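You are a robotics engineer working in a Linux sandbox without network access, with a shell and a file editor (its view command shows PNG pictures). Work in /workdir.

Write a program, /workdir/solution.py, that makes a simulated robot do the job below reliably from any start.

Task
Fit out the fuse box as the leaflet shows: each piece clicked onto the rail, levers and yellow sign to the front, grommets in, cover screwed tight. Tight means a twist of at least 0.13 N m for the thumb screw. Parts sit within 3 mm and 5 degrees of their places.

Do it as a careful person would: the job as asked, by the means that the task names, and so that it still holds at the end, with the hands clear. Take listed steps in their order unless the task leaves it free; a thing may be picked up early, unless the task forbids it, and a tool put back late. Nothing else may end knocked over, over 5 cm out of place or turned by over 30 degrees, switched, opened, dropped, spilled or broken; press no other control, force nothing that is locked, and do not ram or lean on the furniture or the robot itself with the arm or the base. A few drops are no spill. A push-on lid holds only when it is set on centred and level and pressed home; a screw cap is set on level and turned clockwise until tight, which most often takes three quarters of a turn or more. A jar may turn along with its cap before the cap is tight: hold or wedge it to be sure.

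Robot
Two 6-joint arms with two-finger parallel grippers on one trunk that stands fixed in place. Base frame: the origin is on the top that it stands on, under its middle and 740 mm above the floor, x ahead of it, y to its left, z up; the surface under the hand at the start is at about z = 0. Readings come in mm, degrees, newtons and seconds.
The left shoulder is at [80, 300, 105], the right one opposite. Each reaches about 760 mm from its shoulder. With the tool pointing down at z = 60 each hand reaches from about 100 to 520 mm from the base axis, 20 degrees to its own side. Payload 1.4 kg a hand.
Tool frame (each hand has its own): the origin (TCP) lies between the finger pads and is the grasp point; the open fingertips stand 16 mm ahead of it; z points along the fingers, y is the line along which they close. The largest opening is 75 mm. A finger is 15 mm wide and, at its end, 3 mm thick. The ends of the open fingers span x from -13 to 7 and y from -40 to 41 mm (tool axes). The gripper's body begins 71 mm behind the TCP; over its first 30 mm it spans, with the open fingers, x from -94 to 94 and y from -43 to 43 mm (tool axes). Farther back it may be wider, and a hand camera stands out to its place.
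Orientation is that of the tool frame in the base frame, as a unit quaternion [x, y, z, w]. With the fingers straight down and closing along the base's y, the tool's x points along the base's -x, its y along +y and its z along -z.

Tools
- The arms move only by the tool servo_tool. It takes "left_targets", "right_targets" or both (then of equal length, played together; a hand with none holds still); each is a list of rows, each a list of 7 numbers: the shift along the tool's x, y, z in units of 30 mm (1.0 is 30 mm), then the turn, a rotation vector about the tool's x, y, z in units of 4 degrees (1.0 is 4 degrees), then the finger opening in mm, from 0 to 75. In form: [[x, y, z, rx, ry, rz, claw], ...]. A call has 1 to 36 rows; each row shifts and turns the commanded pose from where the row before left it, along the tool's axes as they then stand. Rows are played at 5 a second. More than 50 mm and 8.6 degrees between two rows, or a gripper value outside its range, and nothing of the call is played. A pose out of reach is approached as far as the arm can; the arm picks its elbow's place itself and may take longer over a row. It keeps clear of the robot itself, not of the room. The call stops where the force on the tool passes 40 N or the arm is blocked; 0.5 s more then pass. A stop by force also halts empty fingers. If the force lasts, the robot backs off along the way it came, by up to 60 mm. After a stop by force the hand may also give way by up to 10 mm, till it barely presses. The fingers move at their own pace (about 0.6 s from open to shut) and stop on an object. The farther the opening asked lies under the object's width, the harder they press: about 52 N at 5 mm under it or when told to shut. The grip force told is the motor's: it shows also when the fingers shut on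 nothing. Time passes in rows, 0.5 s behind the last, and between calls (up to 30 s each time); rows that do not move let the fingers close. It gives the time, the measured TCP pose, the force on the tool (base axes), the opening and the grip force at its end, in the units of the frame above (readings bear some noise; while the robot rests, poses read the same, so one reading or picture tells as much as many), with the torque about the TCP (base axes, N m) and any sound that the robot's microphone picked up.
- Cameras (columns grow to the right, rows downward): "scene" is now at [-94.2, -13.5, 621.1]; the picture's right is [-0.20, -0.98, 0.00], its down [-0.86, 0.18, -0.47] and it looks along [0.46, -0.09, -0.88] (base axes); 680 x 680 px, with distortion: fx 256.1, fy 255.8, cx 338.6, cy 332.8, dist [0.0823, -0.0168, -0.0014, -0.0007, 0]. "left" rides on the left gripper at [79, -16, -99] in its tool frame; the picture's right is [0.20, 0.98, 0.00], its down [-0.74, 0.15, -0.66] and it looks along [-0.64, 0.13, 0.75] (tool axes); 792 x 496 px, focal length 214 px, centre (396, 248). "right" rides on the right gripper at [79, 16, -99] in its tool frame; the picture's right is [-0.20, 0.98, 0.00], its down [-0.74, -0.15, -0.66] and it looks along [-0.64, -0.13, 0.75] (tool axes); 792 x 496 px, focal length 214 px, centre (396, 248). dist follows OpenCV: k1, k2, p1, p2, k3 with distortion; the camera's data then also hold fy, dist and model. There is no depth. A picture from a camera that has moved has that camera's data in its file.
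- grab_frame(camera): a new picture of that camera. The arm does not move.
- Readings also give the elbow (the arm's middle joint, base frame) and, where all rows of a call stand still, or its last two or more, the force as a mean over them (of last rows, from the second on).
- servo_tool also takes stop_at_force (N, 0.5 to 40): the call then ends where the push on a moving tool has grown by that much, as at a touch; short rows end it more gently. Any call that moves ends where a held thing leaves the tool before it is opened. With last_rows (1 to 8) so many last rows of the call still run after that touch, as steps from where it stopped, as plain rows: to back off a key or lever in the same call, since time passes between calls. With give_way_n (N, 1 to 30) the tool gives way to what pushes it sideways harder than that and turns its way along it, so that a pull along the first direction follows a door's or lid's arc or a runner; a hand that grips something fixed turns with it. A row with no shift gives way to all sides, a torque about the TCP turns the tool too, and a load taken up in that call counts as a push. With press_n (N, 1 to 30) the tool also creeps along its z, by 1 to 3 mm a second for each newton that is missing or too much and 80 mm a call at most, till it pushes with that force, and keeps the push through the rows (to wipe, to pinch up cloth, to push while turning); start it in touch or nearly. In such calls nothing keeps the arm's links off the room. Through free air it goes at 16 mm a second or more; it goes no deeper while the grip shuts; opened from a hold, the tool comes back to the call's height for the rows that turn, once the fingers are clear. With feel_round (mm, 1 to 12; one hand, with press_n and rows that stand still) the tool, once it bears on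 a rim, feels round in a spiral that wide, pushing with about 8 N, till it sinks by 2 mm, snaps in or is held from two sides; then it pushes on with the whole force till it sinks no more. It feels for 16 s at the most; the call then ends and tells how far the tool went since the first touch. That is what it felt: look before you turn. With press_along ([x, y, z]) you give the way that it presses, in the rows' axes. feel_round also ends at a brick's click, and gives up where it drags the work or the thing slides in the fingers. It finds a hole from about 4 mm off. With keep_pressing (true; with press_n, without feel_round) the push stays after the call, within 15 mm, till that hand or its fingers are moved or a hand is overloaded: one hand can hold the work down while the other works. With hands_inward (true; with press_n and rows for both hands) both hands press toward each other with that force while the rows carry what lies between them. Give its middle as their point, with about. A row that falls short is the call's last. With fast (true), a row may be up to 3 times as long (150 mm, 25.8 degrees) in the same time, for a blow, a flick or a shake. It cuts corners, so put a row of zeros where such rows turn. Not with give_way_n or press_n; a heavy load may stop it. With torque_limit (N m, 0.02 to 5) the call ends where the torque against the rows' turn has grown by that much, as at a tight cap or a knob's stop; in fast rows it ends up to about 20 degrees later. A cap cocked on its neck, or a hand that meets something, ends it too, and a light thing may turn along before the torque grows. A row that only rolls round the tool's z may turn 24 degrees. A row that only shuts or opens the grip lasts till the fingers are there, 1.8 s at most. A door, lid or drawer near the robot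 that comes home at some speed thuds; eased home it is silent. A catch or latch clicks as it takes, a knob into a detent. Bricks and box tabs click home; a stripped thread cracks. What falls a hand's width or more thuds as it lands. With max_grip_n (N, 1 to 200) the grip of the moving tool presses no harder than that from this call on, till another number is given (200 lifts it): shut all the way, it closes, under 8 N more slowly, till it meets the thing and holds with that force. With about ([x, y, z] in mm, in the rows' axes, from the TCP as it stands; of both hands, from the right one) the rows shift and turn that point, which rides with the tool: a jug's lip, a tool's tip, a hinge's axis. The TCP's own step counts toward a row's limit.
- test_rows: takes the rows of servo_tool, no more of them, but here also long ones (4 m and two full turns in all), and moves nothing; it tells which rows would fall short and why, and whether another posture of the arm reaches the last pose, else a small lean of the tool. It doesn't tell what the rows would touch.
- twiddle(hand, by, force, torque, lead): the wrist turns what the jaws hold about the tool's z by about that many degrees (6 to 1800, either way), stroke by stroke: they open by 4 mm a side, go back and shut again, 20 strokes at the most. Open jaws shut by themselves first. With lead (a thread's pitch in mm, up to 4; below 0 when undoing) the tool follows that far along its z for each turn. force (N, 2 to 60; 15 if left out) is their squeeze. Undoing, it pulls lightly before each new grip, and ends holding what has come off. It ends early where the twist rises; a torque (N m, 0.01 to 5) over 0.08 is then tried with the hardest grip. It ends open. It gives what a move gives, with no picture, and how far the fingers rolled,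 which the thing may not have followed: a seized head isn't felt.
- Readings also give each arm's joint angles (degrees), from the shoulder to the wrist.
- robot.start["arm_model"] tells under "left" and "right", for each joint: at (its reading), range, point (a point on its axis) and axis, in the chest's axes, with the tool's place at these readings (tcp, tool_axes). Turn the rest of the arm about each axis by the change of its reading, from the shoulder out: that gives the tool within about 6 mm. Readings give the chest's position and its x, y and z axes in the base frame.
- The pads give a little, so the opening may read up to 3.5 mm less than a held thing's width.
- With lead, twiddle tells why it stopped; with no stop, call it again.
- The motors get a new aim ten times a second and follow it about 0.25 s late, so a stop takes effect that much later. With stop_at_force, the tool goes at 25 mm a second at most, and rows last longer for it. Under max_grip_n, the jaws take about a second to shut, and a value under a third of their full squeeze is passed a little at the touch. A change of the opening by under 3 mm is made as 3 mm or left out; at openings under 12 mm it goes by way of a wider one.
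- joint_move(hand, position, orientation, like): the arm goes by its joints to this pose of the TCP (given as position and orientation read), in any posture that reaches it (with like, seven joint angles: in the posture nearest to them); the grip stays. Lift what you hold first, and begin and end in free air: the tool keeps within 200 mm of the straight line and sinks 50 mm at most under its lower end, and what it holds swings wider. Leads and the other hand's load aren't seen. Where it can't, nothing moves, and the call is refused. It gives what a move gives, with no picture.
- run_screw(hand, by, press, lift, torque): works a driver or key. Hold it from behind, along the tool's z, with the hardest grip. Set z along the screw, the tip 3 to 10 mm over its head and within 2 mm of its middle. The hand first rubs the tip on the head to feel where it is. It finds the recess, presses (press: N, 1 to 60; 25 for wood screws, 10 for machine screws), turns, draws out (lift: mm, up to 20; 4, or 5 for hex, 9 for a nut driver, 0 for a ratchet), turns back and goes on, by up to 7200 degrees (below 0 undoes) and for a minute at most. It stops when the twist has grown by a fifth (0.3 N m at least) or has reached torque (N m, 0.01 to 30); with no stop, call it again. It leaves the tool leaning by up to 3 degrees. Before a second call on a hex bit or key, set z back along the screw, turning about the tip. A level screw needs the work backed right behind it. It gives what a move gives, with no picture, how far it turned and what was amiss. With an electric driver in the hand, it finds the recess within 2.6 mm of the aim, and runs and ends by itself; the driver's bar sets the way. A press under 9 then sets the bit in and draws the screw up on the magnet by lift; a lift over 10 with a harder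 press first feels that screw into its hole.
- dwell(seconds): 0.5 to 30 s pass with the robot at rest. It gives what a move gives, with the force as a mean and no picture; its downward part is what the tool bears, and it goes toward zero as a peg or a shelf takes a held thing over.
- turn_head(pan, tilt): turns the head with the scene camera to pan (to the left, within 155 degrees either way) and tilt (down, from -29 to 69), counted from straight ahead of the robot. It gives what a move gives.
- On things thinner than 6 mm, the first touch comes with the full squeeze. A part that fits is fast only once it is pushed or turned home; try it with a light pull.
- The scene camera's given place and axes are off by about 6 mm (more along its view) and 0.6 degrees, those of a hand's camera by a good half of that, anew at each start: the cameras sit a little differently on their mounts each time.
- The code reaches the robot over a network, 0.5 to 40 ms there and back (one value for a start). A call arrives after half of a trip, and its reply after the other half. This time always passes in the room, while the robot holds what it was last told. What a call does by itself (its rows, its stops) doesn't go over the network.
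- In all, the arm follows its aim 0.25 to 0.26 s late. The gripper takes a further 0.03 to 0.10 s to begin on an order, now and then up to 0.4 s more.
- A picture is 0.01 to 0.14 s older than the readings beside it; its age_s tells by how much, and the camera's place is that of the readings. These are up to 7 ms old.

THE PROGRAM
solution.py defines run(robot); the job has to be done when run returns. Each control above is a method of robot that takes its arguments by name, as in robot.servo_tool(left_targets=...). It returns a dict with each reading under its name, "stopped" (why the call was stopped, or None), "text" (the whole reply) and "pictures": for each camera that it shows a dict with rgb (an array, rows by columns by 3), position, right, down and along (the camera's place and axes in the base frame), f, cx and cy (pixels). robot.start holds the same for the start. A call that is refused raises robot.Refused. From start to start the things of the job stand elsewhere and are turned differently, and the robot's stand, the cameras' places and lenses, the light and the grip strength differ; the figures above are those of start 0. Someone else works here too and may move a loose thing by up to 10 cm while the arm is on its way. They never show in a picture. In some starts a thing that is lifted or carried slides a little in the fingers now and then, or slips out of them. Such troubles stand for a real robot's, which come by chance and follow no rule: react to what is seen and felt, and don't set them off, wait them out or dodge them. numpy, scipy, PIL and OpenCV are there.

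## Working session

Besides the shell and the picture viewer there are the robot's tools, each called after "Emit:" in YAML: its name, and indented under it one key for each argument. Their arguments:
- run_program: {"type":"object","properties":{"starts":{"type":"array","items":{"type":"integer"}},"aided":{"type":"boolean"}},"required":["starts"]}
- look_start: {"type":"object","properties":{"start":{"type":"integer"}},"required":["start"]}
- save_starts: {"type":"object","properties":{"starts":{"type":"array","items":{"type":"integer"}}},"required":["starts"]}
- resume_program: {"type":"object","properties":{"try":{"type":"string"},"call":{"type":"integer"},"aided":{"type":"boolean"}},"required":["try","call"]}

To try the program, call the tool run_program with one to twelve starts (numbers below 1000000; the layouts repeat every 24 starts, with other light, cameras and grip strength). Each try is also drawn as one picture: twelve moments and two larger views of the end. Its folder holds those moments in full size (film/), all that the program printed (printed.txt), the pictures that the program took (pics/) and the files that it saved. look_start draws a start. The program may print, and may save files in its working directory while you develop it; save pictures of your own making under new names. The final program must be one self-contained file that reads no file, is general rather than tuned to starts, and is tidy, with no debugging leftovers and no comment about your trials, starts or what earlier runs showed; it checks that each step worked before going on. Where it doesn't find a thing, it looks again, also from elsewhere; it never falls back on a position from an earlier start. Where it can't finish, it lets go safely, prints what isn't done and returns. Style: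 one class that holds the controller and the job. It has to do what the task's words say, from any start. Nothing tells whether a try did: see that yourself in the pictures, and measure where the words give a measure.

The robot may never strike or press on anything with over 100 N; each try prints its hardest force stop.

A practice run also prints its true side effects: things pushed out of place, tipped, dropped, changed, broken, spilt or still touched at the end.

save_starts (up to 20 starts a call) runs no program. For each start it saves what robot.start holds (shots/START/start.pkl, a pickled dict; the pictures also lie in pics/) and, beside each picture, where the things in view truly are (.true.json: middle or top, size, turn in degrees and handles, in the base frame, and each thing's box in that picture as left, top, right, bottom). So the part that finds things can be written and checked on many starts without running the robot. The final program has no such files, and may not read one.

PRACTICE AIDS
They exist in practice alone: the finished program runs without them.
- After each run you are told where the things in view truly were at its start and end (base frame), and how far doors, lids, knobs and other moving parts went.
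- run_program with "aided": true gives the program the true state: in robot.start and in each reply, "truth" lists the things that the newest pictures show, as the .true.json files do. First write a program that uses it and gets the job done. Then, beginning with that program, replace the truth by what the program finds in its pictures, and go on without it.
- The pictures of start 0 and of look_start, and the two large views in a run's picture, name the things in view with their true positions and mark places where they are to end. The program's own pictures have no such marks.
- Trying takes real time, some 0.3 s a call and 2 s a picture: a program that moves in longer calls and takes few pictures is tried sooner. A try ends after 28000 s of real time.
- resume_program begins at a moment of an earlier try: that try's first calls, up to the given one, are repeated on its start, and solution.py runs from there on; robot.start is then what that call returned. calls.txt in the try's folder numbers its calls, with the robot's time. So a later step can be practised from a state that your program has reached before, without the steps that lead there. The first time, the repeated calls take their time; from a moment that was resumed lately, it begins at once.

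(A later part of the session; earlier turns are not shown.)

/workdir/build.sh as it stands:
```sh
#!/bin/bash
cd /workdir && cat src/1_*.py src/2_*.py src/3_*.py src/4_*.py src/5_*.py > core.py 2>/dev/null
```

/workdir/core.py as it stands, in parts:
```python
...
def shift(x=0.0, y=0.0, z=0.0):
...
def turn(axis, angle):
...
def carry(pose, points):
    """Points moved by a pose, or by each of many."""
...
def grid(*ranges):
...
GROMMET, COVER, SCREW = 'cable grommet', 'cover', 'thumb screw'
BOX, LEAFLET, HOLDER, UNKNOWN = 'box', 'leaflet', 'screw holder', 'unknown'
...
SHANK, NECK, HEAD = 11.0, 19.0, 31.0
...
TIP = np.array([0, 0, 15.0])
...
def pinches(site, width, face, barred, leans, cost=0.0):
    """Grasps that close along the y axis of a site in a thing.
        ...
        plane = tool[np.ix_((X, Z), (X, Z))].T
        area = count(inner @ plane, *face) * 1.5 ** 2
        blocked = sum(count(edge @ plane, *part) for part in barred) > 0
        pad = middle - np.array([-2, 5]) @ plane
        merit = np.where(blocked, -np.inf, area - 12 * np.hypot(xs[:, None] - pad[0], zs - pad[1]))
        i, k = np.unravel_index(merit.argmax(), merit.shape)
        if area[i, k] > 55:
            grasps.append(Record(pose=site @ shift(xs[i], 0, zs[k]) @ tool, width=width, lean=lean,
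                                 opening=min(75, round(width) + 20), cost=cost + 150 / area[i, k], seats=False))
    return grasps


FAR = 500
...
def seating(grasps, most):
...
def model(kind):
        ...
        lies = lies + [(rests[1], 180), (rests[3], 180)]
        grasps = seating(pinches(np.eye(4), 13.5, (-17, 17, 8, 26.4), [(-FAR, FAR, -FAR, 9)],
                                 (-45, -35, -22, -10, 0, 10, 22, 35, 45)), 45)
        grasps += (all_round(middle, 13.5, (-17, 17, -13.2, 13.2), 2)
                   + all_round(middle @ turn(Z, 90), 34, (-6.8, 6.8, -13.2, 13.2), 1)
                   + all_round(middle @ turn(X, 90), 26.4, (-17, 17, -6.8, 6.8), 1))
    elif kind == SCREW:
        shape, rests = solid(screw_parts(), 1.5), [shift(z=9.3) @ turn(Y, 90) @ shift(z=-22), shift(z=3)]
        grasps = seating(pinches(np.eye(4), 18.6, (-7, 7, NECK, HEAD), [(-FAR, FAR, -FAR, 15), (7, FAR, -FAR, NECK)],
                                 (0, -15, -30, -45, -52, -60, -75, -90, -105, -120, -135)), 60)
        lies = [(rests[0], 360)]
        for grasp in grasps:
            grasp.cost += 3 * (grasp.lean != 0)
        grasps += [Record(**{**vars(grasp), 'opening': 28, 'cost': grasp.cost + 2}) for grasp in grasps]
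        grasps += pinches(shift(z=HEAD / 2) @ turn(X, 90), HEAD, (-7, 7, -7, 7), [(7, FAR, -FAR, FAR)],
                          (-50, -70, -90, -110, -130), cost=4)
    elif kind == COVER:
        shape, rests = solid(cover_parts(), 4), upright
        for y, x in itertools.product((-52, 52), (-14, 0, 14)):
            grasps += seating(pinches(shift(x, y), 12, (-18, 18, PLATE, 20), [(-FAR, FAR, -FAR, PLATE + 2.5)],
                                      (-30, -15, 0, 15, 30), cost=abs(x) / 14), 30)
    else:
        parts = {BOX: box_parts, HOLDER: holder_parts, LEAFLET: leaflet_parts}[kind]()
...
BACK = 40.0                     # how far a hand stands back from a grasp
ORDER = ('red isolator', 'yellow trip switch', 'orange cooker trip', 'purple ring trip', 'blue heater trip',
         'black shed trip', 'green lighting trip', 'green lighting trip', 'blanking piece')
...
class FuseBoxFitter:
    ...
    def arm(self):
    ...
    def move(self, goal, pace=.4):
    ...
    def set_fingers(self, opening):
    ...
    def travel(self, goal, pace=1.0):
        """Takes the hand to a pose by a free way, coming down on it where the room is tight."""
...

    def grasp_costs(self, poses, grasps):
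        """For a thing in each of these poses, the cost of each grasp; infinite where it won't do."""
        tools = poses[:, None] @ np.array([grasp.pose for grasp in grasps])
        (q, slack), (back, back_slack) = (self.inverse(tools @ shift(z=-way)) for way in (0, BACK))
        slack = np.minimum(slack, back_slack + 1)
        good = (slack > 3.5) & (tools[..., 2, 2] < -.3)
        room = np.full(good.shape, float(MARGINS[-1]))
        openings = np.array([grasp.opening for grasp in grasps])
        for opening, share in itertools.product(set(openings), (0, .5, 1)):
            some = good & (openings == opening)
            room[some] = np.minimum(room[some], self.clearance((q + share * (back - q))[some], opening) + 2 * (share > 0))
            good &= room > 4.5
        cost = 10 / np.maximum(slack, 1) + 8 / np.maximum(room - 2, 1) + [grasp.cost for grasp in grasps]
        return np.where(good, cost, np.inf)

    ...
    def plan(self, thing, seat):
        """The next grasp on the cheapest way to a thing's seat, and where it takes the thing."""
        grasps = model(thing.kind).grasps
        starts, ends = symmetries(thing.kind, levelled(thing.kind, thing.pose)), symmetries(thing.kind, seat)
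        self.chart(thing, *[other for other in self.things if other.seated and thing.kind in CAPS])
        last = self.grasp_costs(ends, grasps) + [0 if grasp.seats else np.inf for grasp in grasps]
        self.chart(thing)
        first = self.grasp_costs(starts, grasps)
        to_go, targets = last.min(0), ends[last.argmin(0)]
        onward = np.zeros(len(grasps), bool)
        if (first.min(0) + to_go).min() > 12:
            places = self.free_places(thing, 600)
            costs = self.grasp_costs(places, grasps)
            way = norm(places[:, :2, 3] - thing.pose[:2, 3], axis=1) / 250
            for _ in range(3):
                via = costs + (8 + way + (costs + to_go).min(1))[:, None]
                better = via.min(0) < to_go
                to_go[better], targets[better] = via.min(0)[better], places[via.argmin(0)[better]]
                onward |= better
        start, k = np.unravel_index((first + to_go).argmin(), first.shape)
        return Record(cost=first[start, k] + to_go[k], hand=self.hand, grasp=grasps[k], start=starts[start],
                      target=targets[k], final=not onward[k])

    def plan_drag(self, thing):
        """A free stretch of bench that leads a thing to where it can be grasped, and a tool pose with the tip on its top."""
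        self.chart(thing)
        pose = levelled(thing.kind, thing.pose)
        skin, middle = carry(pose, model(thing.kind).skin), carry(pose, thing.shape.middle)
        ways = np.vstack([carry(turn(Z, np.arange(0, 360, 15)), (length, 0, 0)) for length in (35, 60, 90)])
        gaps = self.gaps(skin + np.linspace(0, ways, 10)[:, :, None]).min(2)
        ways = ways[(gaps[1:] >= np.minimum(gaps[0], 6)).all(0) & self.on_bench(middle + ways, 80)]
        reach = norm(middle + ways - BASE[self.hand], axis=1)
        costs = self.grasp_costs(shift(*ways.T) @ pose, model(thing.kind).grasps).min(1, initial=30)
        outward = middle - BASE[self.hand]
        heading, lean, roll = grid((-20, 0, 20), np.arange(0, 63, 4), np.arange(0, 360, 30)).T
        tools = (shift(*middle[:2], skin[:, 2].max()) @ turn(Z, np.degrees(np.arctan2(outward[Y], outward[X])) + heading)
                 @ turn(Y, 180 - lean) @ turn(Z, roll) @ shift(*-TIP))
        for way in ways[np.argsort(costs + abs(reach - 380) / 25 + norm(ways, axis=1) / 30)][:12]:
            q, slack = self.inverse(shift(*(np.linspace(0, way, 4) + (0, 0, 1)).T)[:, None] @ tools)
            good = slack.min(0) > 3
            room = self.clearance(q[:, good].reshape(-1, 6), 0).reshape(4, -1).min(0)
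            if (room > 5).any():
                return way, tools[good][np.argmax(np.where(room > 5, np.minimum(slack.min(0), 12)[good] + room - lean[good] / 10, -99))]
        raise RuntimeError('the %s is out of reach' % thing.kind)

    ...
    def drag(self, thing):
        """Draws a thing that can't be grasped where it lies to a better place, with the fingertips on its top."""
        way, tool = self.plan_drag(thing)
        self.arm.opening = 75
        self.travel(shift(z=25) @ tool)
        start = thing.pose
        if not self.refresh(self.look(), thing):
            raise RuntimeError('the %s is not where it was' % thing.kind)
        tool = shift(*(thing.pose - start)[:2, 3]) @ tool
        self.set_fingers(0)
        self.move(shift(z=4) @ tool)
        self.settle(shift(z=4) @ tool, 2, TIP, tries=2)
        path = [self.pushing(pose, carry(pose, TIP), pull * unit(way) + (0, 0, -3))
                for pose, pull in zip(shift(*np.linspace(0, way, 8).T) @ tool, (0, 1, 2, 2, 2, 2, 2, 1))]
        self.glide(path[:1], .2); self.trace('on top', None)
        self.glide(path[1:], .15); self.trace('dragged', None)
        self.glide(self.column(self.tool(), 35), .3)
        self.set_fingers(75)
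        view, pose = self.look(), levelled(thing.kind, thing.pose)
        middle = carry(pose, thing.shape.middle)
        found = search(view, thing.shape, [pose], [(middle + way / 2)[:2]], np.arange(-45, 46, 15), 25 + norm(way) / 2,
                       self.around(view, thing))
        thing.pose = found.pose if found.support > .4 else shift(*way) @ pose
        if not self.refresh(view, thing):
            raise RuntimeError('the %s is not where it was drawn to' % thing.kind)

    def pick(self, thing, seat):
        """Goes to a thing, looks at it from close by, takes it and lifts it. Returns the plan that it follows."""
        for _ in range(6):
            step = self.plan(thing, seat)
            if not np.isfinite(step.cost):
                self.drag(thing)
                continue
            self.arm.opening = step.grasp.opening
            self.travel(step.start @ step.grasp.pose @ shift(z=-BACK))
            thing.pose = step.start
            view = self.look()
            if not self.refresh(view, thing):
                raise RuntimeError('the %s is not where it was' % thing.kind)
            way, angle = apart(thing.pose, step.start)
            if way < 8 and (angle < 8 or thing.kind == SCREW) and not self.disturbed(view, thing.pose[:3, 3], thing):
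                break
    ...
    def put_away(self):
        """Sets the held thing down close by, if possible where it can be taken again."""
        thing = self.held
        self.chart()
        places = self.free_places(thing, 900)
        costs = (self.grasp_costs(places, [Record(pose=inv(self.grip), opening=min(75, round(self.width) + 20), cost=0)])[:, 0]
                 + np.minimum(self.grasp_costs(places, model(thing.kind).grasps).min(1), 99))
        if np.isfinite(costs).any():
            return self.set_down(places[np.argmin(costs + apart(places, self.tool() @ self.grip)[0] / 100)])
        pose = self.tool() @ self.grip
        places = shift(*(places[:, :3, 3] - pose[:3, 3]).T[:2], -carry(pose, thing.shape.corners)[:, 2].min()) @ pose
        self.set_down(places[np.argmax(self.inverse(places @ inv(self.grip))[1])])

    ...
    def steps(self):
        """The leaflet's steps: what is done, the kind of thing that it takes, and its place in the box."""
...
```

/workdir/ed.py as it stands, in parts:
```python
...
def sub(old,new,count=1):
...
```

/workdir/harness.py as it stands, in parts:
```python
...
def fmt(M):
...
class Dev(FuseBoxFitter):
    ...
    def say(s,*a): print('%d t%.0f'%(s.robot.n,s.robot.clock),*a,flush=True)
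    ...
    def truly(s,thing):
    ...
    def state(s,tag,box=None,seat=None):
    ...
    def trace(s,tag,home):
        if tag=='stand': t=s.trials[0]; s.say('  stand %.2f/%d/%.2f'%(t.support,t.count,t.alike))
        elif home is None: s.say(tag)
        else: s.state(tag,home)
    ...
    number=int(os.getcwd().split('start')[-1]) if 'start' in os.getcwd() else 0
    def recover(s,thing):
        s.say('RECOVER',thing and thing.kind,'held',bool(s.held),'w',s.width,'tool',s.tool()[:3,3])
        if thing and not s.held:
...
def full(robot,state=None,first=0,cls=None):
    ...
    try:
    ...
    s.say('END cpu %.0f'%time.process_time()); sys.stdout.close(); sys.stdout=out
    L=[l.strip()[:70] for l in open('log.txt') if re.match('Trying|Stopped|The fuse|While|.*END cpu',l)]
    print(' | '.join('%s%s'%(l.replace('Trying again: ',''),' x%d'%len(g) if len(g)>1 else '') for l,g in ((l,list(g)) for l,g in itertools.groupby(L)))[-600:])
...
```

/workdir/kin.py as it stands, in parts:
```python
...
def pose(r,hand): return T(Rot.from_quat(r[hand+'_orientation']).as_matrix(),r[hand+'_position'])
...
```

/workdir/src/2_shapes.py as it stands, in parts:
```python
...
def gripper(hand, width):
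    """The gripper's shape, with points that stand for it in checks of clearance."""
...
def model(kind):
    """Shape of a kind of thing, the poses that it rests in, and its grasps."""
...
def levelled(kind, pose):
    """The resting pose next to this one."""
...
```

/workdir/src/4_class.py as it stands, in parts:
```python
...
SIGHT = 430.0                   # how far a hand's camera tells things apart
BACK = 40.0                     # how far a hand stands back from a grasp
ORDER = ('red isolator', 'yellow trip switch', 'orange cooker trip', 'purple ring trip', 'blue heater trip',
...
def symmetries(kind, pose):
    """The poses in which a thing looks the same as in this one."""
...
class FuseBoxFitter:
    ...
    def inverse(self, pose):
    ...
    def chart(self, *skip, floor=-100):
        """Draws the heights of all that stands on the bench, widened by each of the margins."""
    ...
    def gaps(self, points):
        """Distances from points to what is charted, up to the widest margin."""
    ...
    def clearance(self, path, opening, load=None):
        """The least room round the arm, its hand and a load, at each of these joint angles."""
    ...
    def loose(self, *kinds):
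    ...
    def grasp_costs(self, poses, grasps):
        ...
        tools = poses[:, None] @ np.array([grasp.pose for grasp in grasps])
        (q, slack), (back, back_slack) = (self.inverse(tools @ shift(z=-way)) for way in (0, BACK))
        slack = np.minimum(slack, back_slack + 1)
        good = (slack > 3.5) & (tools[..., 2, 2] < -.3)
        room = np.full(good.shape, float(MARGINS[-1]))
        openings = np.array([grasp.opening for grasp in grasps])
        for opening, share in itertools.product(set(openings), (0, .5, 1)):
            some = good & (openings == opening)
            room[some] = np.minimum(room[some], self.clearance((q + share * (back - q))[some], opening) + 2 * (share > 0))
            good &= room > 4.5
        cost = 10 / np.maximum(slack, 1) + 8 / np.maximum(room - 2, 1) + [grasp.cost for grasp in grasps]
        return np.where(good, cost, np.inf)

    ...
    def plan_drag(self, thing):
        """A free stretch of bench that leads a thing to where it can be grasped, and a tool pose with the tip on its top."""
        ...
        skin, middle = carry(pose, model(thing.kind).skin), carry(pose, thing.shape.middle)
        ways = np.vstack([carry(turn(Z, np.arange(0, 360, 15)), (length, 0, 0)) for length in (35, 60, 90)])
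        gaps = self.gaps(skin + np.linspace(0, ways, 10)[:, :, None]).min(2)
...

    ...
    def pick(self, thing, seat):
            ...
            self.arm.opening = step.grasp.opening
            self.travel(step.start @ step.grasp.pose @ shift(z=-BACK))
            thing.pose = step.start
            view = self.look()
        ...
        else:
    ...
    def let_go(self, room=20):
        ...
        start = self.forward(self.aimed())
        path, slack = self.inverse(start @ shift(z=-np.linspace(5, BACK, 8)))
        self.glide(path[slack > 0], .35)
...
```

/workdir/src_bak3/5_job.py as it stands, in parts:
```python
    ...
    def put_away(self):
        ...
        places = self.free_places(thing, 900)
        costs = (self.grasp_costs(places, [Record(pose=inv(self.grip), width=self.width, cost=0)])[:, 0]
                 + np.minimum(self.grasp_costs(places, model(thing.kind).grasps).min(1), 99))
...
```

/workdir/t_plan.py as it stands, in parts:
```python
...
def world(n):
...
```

```bash
cd /workdir && cat >> off.py <<'E'
def why2(s,thing,top=6):
    s.chart(thing); G=model(thing.kind).grasps; R=[]
    for p in symmetries(thing.kind,levelled(thing.kind,thing.pose))[:2]:
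      for g in G:
        t=p@g.pose; q,sl=s.inverse(t); sb=s.inverse(t@shift(z=-BACK))[1]
        if t[2,2]>-.3: continue
        skin=gripper(s.hand,g.opening).skin; P=carry(t,skin); give=np.where(skin[:,2]>-14,2.5,0); a=np.minimum(s.gaps(P)+give,P[:,2]+2*give); k=a.argmin()
        room=s.clearance(q[None],g.opening)[0] if sl>0 else a[k]
        R.append((min(room-4.5,min(sl,sb+1)-3.5),'  w%d/%d lean %4d slack %.1f %.1f room %.1f hand %.1f at tool %s world %s'%(g.width,g.opening,g.lean,sl,sb,room,a[k],skin[k].round(),P[k].round())))
    for _,l in sorted(R,reverse=True)[:top]: print(l)
E
python - <<'E'
from t_plan import *
from off import why2
s=world(10); t=[t for t in s.loose(ORDER[6]) if t.pose[0,3]>300][0]; why2(s,t,3)
for n in (12,13,15,23):
    s=world(n); s.things=[t for t in s.things if t.kind not in(GROMMET,COVER) and not (t.kind==SCREW and t.pose[2,2]>.7)]; t=s.loose(SCREW)[0]; print(n,fmt(t.pose)); why2(s,t,4)
s=world(16); 
for t in s.loose(GROMMET): print(16,fmt(t.pose)); why2(s,t,3)
E
```

```text
  w44/64 lean  -90 slack 34.5 25.7 room 0.0 hand 0.0 at tool [  7.  53. -45.] world [310. 370.  65.]
  w44/64 lean  -70 slack 45.2 44.2 room -3.3 hand -3.3 at tool [  7.  45. -26.] world [310. 360.  43.]
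  w45/65 lean -105 slack 41.4 32.9 room -7.9 hand -7.9 at tool [-6. 33. 15.] world [433. 348.   7.]
12 [ 190.8 -132.2   10. ] ypr[ 78. -90.]
  w31/51 lean -110 slack 9.5 11.5 room -4.5 hand -4.5 at tool [-9. 26. 10.] world [ 183. -141.    7.]
  w31/51 lean -130 slack 48.7 40.2 room -4.5 hand -4.5 at tool [  7. -28.  10.] world [ 185. -144.    7.]
  w31/51 lean  -70 slack -5.5 -7.0 room -3.7 hand -3.7 at tool [-6. 26. 15.] world [ 182. -141.    8.]
  w31/51 lean  -90 slack 3.4 3.4 room -8.0 hand -8.0 at tool [-6. 26. 15.] world [ 183. -142.    3.]
13 [ 181.8 -115.1   10. ] ypr[ 58. -90.]
  w31/51 lean -110 slack 43.9 36.8 room -3.7 hand -3.7 at tool [-6. 26. 15.] world [210. -83.   8.]
  w31/51 lean -130 slack 59.5 56.9 room -4.0 hand -4.0 at tool [ 1. 26. 15.] world [207. -83.   8.]
  w31/51 lean  -90 slack 19.4 10.8 room -8.0 hand -8.0 at tool [-6. 26. 15.] world [208. -82.   4.]
  w18/39 lean  -75 slack -1.4 0.1 room -10.0 hand -10.0 at tool [ -6. -20.  15.] world [ 214. -102.    2.]
15 [237.2 -88.9  10. ] ypr[-46. -90.]
  w18/39 lean  -90 slack 10.3 -1.2 room 2.5 hand 2.5 at tool [  7. -24.   1.] world [ 233. -119.   13.]
  w18/28 lean  -90 slack 10.3 -1.2 room 4.5 hand 4.5 at tool [ -6. -15.  15.] world [ 249. -122.   -0.]
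  w31/51 lean -130 slack 27.7 29.2 room -7.2 hand -7.2 at tool [-6. 26. 15.] world [226. -84.   4.]
  w31/51 lean -110 slack 21.6 23.5 room -7.6 hand -7.6 at tool [-6. 26. 15.] world [230. -81.   4.]
23 [ 228.8 -142.3   10. ] ypr[ 24. -90.]
  w18/28 lean  -75 slack 13.8 4.0 room 4.5 hand 4.5 at tool [ 7. 15. 15.] world [ 237. -122.    5.]
  w18/28 lean  -90 slack 16.0 6.9 room 4.5 hand 4.5 at tool [ -6. -15.  15.] world [ 264. -143.   -0.]
  w18/39 lean  -90 slack 16.0 6.9 room 4.5 hand 4.5 at tool [ -6. -20.  15.] world [ 266. -148.   -0.]
  w31/51 lean -130 slack 64.0 60.7 room 4.0 hand 4.0 at tool [  7. -26.  15.] world [ 219. -146.    3.]
16 [ 415.  -105.    -0.2] ypr[7. 0. 0.]
  w13/34 lean   35 slack 28.6 25.1 room 15.4 hand 15.4 at tool [  7. -18.  15.] world [ 415. -123.   10.]
  w13/34 lean  -35 slack 28.6 25.1 room 15.4 hand 15.4 at tool [  7. -18.  15.] world [ 415. -123.   10.]
  w13/34 lean   45 slack 41.5 37.8 room 15.1 hand 15.1 at tool [ 7. 18. 15.] world [413. -87.  10.]
16 [ 360.  -122.    -0.2] ypr[-107.    0.    0.]
  w13/34 lean  -22 slack 22.7 15.3 room 12.1 hand 12.1 at tool [  7.  24. -13.] world [ 387. -115.   36.]
  w13/34 lean   22 slack 22.7 15.3 room 12.1 hand 12.1 at tool [  7.  24. -13.] world [ 387. -115.   36.]
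  w13/34 lean  -35 slack 39.8 33.5 room 9.3 hand 9.3 at tool [  7.  24. -13.] world [ 388. -112.   33.]
```

```bash
cd /workdir && python - <<'E'
from ed import *
sub("""        grasps = seating(pinches(np.eye(4), 18.6, (-7, 7, NECK, HEAD), [(-FAR, FAR, -FAR, 15), (7, FAR, -FAR, NECK)],
                                 (0, -15, -30, -45, -52, -60, -75, -90, -105, -120, -135)), 60)
""","""        head = (-7, 7, NECK, HEAD)
        grasps = seating(pinches(np.eye(4), 18.6, head, [(-FAR, FAR, -FAR, 15), (7, FAR, -FAR, NECK)], (0, -15, -30))
                         + pinches(np.eye(4), 18.6, head, [(-FAR, FAR, -FAR, 15), (7.5, FAR, -FAR, FAR)],
                                   (-45, -52, -60, -75, -90, -105, -120, -135)), 60)
""")
sub("""        grasps += [Record(**{**vars(grasp), 'opening': 28, 'cost': grasp.cost + 2}) for grasp in grasps]
""","")
sub("opening=min(75, round(width) + 20), cost=cost","cost=cost")
sub("def grasp_costs(self, poses, grasps):","def grasp_costs(self, poses, grasps, play=20):")
sub("np.array([grasp.opening for grasp in grasps])","np.array([round(grasp.width) + play for grasp in grasps])")
sub("opening=min(75, round(self.width) + 20), cost=0)","width=self.width, cost=0)")
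sub("step.grasp.opening","step.opening")
sub("""        first = self.grasp_costs(starts, grasps)
""","""        wide, tight = self.grasp_costs(starts, grasps), self.grasp_costs(starts, grasps, 9) + 5
        first = np.minimum(wide, tight)
""")
sub("target=targets[k], final=not onward[k])","target=targets[k], final=not onward[k],\n                      opening=round(grasps[k].width) + (20 if wide[start, k] < tight[start, k] else 9))")
sub("last = self.grasp_costs(ends, grasps) +","last = self.grasp_costs(ends, grasps, 12) +")
sub("""        heading, lean, roll = grid((-20, 0, 20), np.arange(0, 63, 4), np.arange(0, 360, 30)).T
        tools = (shift(*middle[:2], skin[:, 2].max()) @ turn(Z, np.degrees(np.arctan2(outward[Y], outward[X])) + heading)
                 @ turn(Y, 180 - lean) @ turn(Z, roll) @ shift(*-TIP))
""","""        heading, lean, roll = grid((-40, -20, 0, 20, 40), np.arange(0, 63, 4), np.arange(0, 360, 15)).T
        top = skin[skin[:, 2] > skin[:, 2].max() - 1.5].mean(0)
        tools = (shift(*top) @ turn(Z, np.degrees(np.arctan2(outward[Y], outward[X])) + heading)
                 @ turn(Y, 180 - lean) @ turn(Z, roll) @ shift(*-TIP))
        astride = (abs(tools[:, :3, Y] @ pose[:3, Z]) < .2) & (abs(tools[:, Z, Y]) < .12)
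        tools = tools[astride | (thing.kind != SCREW)]
""")
sub("""            room = self.clearance(q[:, good].reshape(-1, 6), 0).reshape(4, -1).min(0)
            if (room > 5).any():
                return way, tools[good][np.argmax(np.where(room > 5, np.minimum(slack.min(0), 12)[good] + room - lean[good] / 10, -99))]
""","""            room = self.clearance(q[:, good].reshape(-1, 6), 9).reshape(4, -1).min(0)
            merit = np.minimum(slack.min(0)[good], 12) + room - 10 * abs(tools[good, Z, Y]) - 5 * tools[good, Z, Z]
            if (room > 4.5).any():
                return way, tools[good][np.argmax(np.where(room > 4.5, merit, -99))]
""")
sub("""        self.set_fingers(0)
        self.move(shift(z=4) @ tool)""","""        self.set_fingers(9)
        self.move(shift(z=4) @ tool)""")
sub("""        self.arm.opening = 75
        self.travel(shift(z=25) @ tool)""","""        self.arm.opening = 50
        self.travel(shift(z=25) @ tool)""")
sub("""        self.set_fingers(75)
        view, pose =""","""        self.set_fingers(50)
        view, pose =""")
E
sed -i 's/g.opening/round(g.width)+9/g' off.py; ./build.sh; python - <<'E'
from t_plan import *
from off import why2
s=world(16); print(fmt(s.loose(LEAFLET)[0].pose)); t=s.loose(GROMMET)[0]; t.pose=s.box.pose@s.steps()[0][2]
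import core,off; off.levelled=lambda k,p:p
why2(s,t,3)
E
(python t_plan.py 0 10 16 2 > /tmp/a.txt 2>&1 & python t_plan.py 12 13 15 18 20 23 > /tmp/b.txt 2>&1; wait); cat /tmp/a.txt /tmp/b.txt | cut -c1-260
```

```text
[585. 384.   0.] ypr[-91.   0.   0.]
  w13/23 lean  -22 slack 30.2 20.8 room 8.5 hand 8.5 at tool [-17. -12.   1.] world [370. 423.  75.]
  w13/23 lean   22 slack 30.2 20.8 room 8.5 hand 8.5 at tool [-17. -12.   1.] world [370. 423.  75.]
  w13/23 lean  -10 slack 9.5 8.3 room 7.2 hand 7.2 at tool [ 7. 16.  1.] world [374. 420.  67.]
0 [ 378. -187.] [cable drag -42,42 lean 52 -> 19] [cable drag -35,0 lean 60 -> inf] 32 [yello 5,156 STUCK] 4 33 34 [black drag 30,51 lean 0 -> 32] 32 33 31 4 11 11
10 [235. 300.] 3 3 27 30 31 17 32 30 30 [green drag 0,35 lean 0 -> inf] 32 4 5 11
16 [285. 350.] 4 4 28 27 17 30 [blue  drag -33,-9 lean 40 -> 34] 5 17 33 33 4 5 5
2 [285. 350.] 4 4 15 19 30 30 33 19 [green drag -86,-23 lean 36 -> 34] [green drag -30,17 lean 27 -> 32] 4 4 5 5
12 [235. 300.] 3 4 17 17 31 30 17 16 17 31 30 4 11 [thumb drag 0,60 lean 0 -> 12]
13 [285. 350.] 3 4 28 32 17 17 17 17 16 31 33 4 5 [thumb drag -24,24 lean 0 -> 12]
15 [285. 350.] 3 4 29 15 32 31 17 30 29 30 17 4 5 [thumb drag 15,57 lean 4 -> 32]
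18 [285. 350.] 3 4 31 27 31 33 31 31 29 32 5 4 5 31
20 [285. 350.] 3 5 29 28 30 30 30 31 32 [green drag -45,-77 lean 44 -> 32] 33 4 32 38
23 [285. 350.] 3 4 28 17 5 18 32 31 29 31 33 4 5 [thumb drag 24,24 lean 0 -> 32]
```

```bash
cd /workdir && python - <<'E'
from t_plan import *
from off import why2
s=world(10); t=[t for t in s.loose(ORDER[6]) if t.pose[0,3]>300][0]; why2(s,t,4)
for n in (15,23):
    s=world(n); s.things=[t for t in s.things if t.kind not in(GROMMET,COVER) and not (t.kind==SCREW and t.pose[2,2]>.7)]; t=s.loose(SCREW)[0]; print(n,fmt(t.pose)); why2(s,t,3)
E
python ov.py 34:10 13,15,17,19 nocrop 2>/dev/null || python ov.py 34:10 13,15,17,19
```

```text
  w44/53 lean  -90 slack 34.5 25.7 room 4.3 hand 4.3 at tool [  7.  49. -54.] world [312. 367.  74.]
  w45/54 lean -105 slack 41.4 32.9 room -2.5 hand -2.5 at tool [-9. 30. 10.] world [432. 344.  12.]
  w44/53 lean  -70 slack 45.2 44.2 room -5.8 hand -5.8 at tool [  7.  34. -49.] world [311. 347.  64.]
  w44/53 lean -110 slack 52.8 44.8 room -6.1 hand -6.1 at tool [ -6. -27.  15.] world [432. 364.   8.]
15 [237.2 -88.9  10. ] ypr[-46. -90.]
  w18/28 lean  -90 slack 10.5 -0.7 room 4.5 hand 4.5 at tool [  7. -17.  10.] world [ 236. -112.    8.]
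  w31/40 lean -130 slack 35.8 26.6 room -4.0 hand -4.0 at tool [  1. -22.  15.] world [230. -87.   8.]
  w31/40 lean -110 slack 21.6 23.5 room -5.4 hand -5.4 at tool [ 1. 20. 15.] world [230. -90.   6.]
23 [ 228.8 -142.3   10. ] ypr[ 24. -90.]
  w18/28 lean  -90 slack 15.4 6.1 room 4.5 hand 4.5 at tool [ 7. 17. 10.] world [ 237. -121.    8.]
  w18/28 lean  -75 slack 13.4 3.4 room 4.5 hand 4.5 at tool [ 7. 15. 15.] world [ 237. -122.    7.]
  w31/40 lean -110 slack 43.9 38.1 room 3.0 hand 3.0 at tool [  7. -21.  15.] world [ 222. -140.    3.]
```

View /workdir/v/a.png

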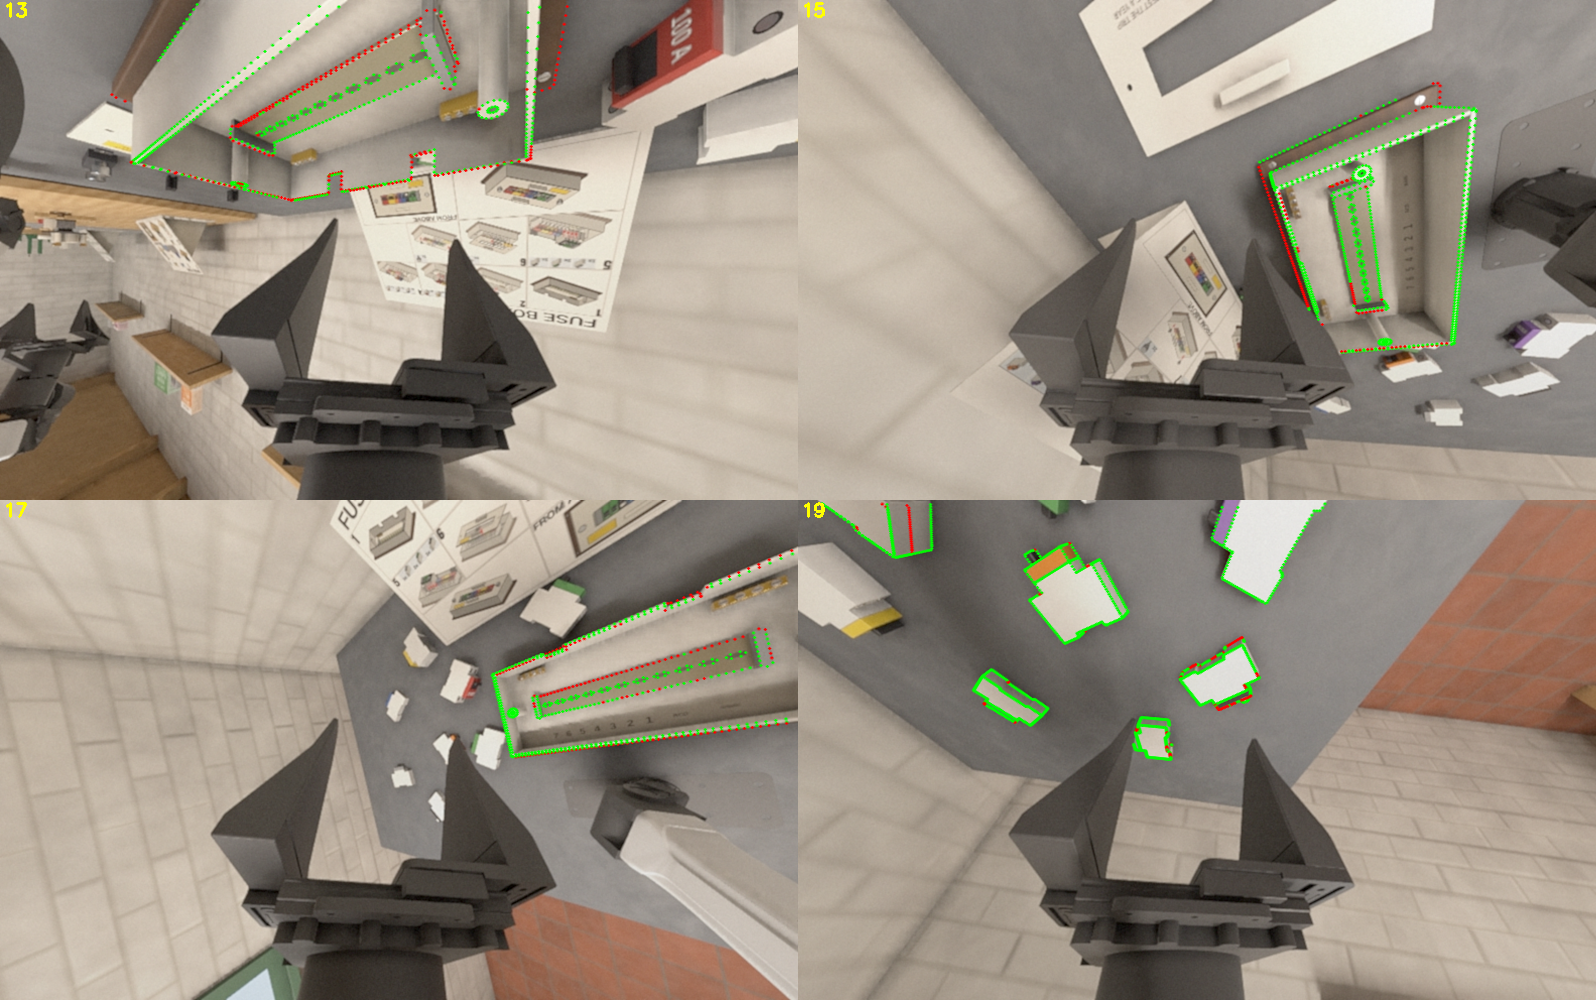

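```bash
cd /workdir && python - <<'E'
from ed import *
sub("for way in (0, BACK))\n        slack = np.minimum(slack, back_slack + 1)\n","for way in (0, BACK[-1]))\n        slack = np.minimum(slack, back_slack + 1)\n")
sub("BACK = 40.0                     # how far a hand stands back from a grasp","BACK = np.array([40, 32, 24])   # how far a hand stands back from a grasp, as reach allows")
sub("""            good &= room > 4.5
""","""            good &= room > 3.9
""")
sub("for opening, share in itertools.product(set(openings), (0, .5, 1)):","for opening, share in itertools.product(set(openings), (0, .8, 1.6)):")
sub("""            self.travel(step.start @ step.grasp.pose @ shift(z=-BACK))
""","""            stands = step.start @ step.grasp.pose @ shift(z=-BACK)
            self.travel(stands[np.argmax(self.inverse(stands)[1] > 2.4)])
""")
sub("np.linspace(5, BACK, 8)","np.arange(5, 41, 5)")
sub("if (room > 4.5).any():","if (room > 3.9).any():")
sub("np.where(room > 4.5, merit, -99)","np.where(room > 3.9, merit, -99)")
sub("for length in (35, 60, 90)])","for length in (35, 60, 90, 130)])")
E
sed -i 's/z=-BACK)/z=-24)/g' off.py; ./build.sh; (python t_plan.py 0 10 16 2 4 11 > /tmp/a.txt 2>&1 & python t_plan.py 12 13 15 19 20 22 23 > /tmp/b.txt 2>&1; wait); cat /tmp/a.txt /tmp/b.txt | cut -c1-260
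python - <<'E'
s=open('/workdir/harness.py').read()
s=s.replace("    def recover(s,thing):","""    def plan_drag(s,thing):
        w,t=super().plan_drag(thing); s.say('DRAG',thing.kind,thing.pose[:2,3],w[:2],'lean %.0f'%np.degrees(np.arccos(-t[2,2])),'ytilt %.2f'%t[2,1]); return w,t
    def sight_leaflet(s,view):
        L=s.loose(LEAFLET)[0]; e=L.edges; super().sight_leaflet(view)
        if L.edges>e: s.say('#%d leaflet'%view.k,int(L.edges),s.truly(L))
    def recover(s,thing):""").replace("elif home is None: s.say(tag)","elif home is None: s.state(tag) if tag in('on top','dragged') else s.say(tag)")
s=s.replace("re.match('Trying|Stopped|The fuse|While|.*END cpu',l)","re.match('Trying|Stopped|The fuse|While|.*END cpu|.*DRAG|.*heard: (pop|thud|crack)',l)")
open('/workdir/harness.py','w').write(s)
E
cat solution.py
```

```text
0 [ 378. -187.] [cable drag -42,42 lean 52 -> 19] [cable drag -35,0 lean 60 -> inf] 31 [yello 5,156 STUCK] 4 33 33 37 27 30 31 4 11 11
10 [235. 300.] 3 3 27 29 31 17 31 29 21 [green drag 0,130 lean 0 -> 33] 32 4 5 11
16 [285. 350.] 4 4 28 27 16 30 42 5 17 33 33 4 5 5
2 [285. 350.] 3 4 15 18 30 20 33 17 [green drag -125,-33 lean 40 -> 32] [green drag -30,17 lean 27 -> 25] 4 4 5 5
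4 [285. 350.] 3 3 [red i drag -77,-45 lean 40 -> 31] 26 34 16 5 16 30 32 16 3 5 5
11 [285. 350.] 3 4 23 [yello drag -51,-30 lean 48 -> 17] 34 32 29 17 17 32 16 3 5 5
12 [235. 300.] 3 4 16 16 30 30 17 16 17 31 30 4 11 [thumb drag 0,60 lean 0 -> 12]
13 [285. 350.] 3 3 28 31 17 17 17 17 16 31 32 4 5 [thumb drag -24,24 lean 0 -> 12]
15 [285. 350.] 3 3 28 15 32 31 17 29 29 29 17 3 5 39
19 [285. 350.] 3 3 27 [yello drag -65,-112 lean 44 -> 16] [orang drag -30,-17 lean 44 -> 18] 17 33 17 16 31 4 3 5 5
20 [285. 350.] 3 4 29 28 29 29 30 31 32 [green drag -65,-112 lean 44 -> 31] 32 4 32 35
22 [285. 350.] 3 4 27 30 17 17 18 33 16 29 [blank drag -65,-112 lean 48 -> 31] 3 5 5
23 [285. 350.] 3 4 27 17 4 18 32 18 20 31 32 3 5 36
import sys
sys.path.insert(0,'/workdir')
from harness import *
def run(robot): full(robot)
```

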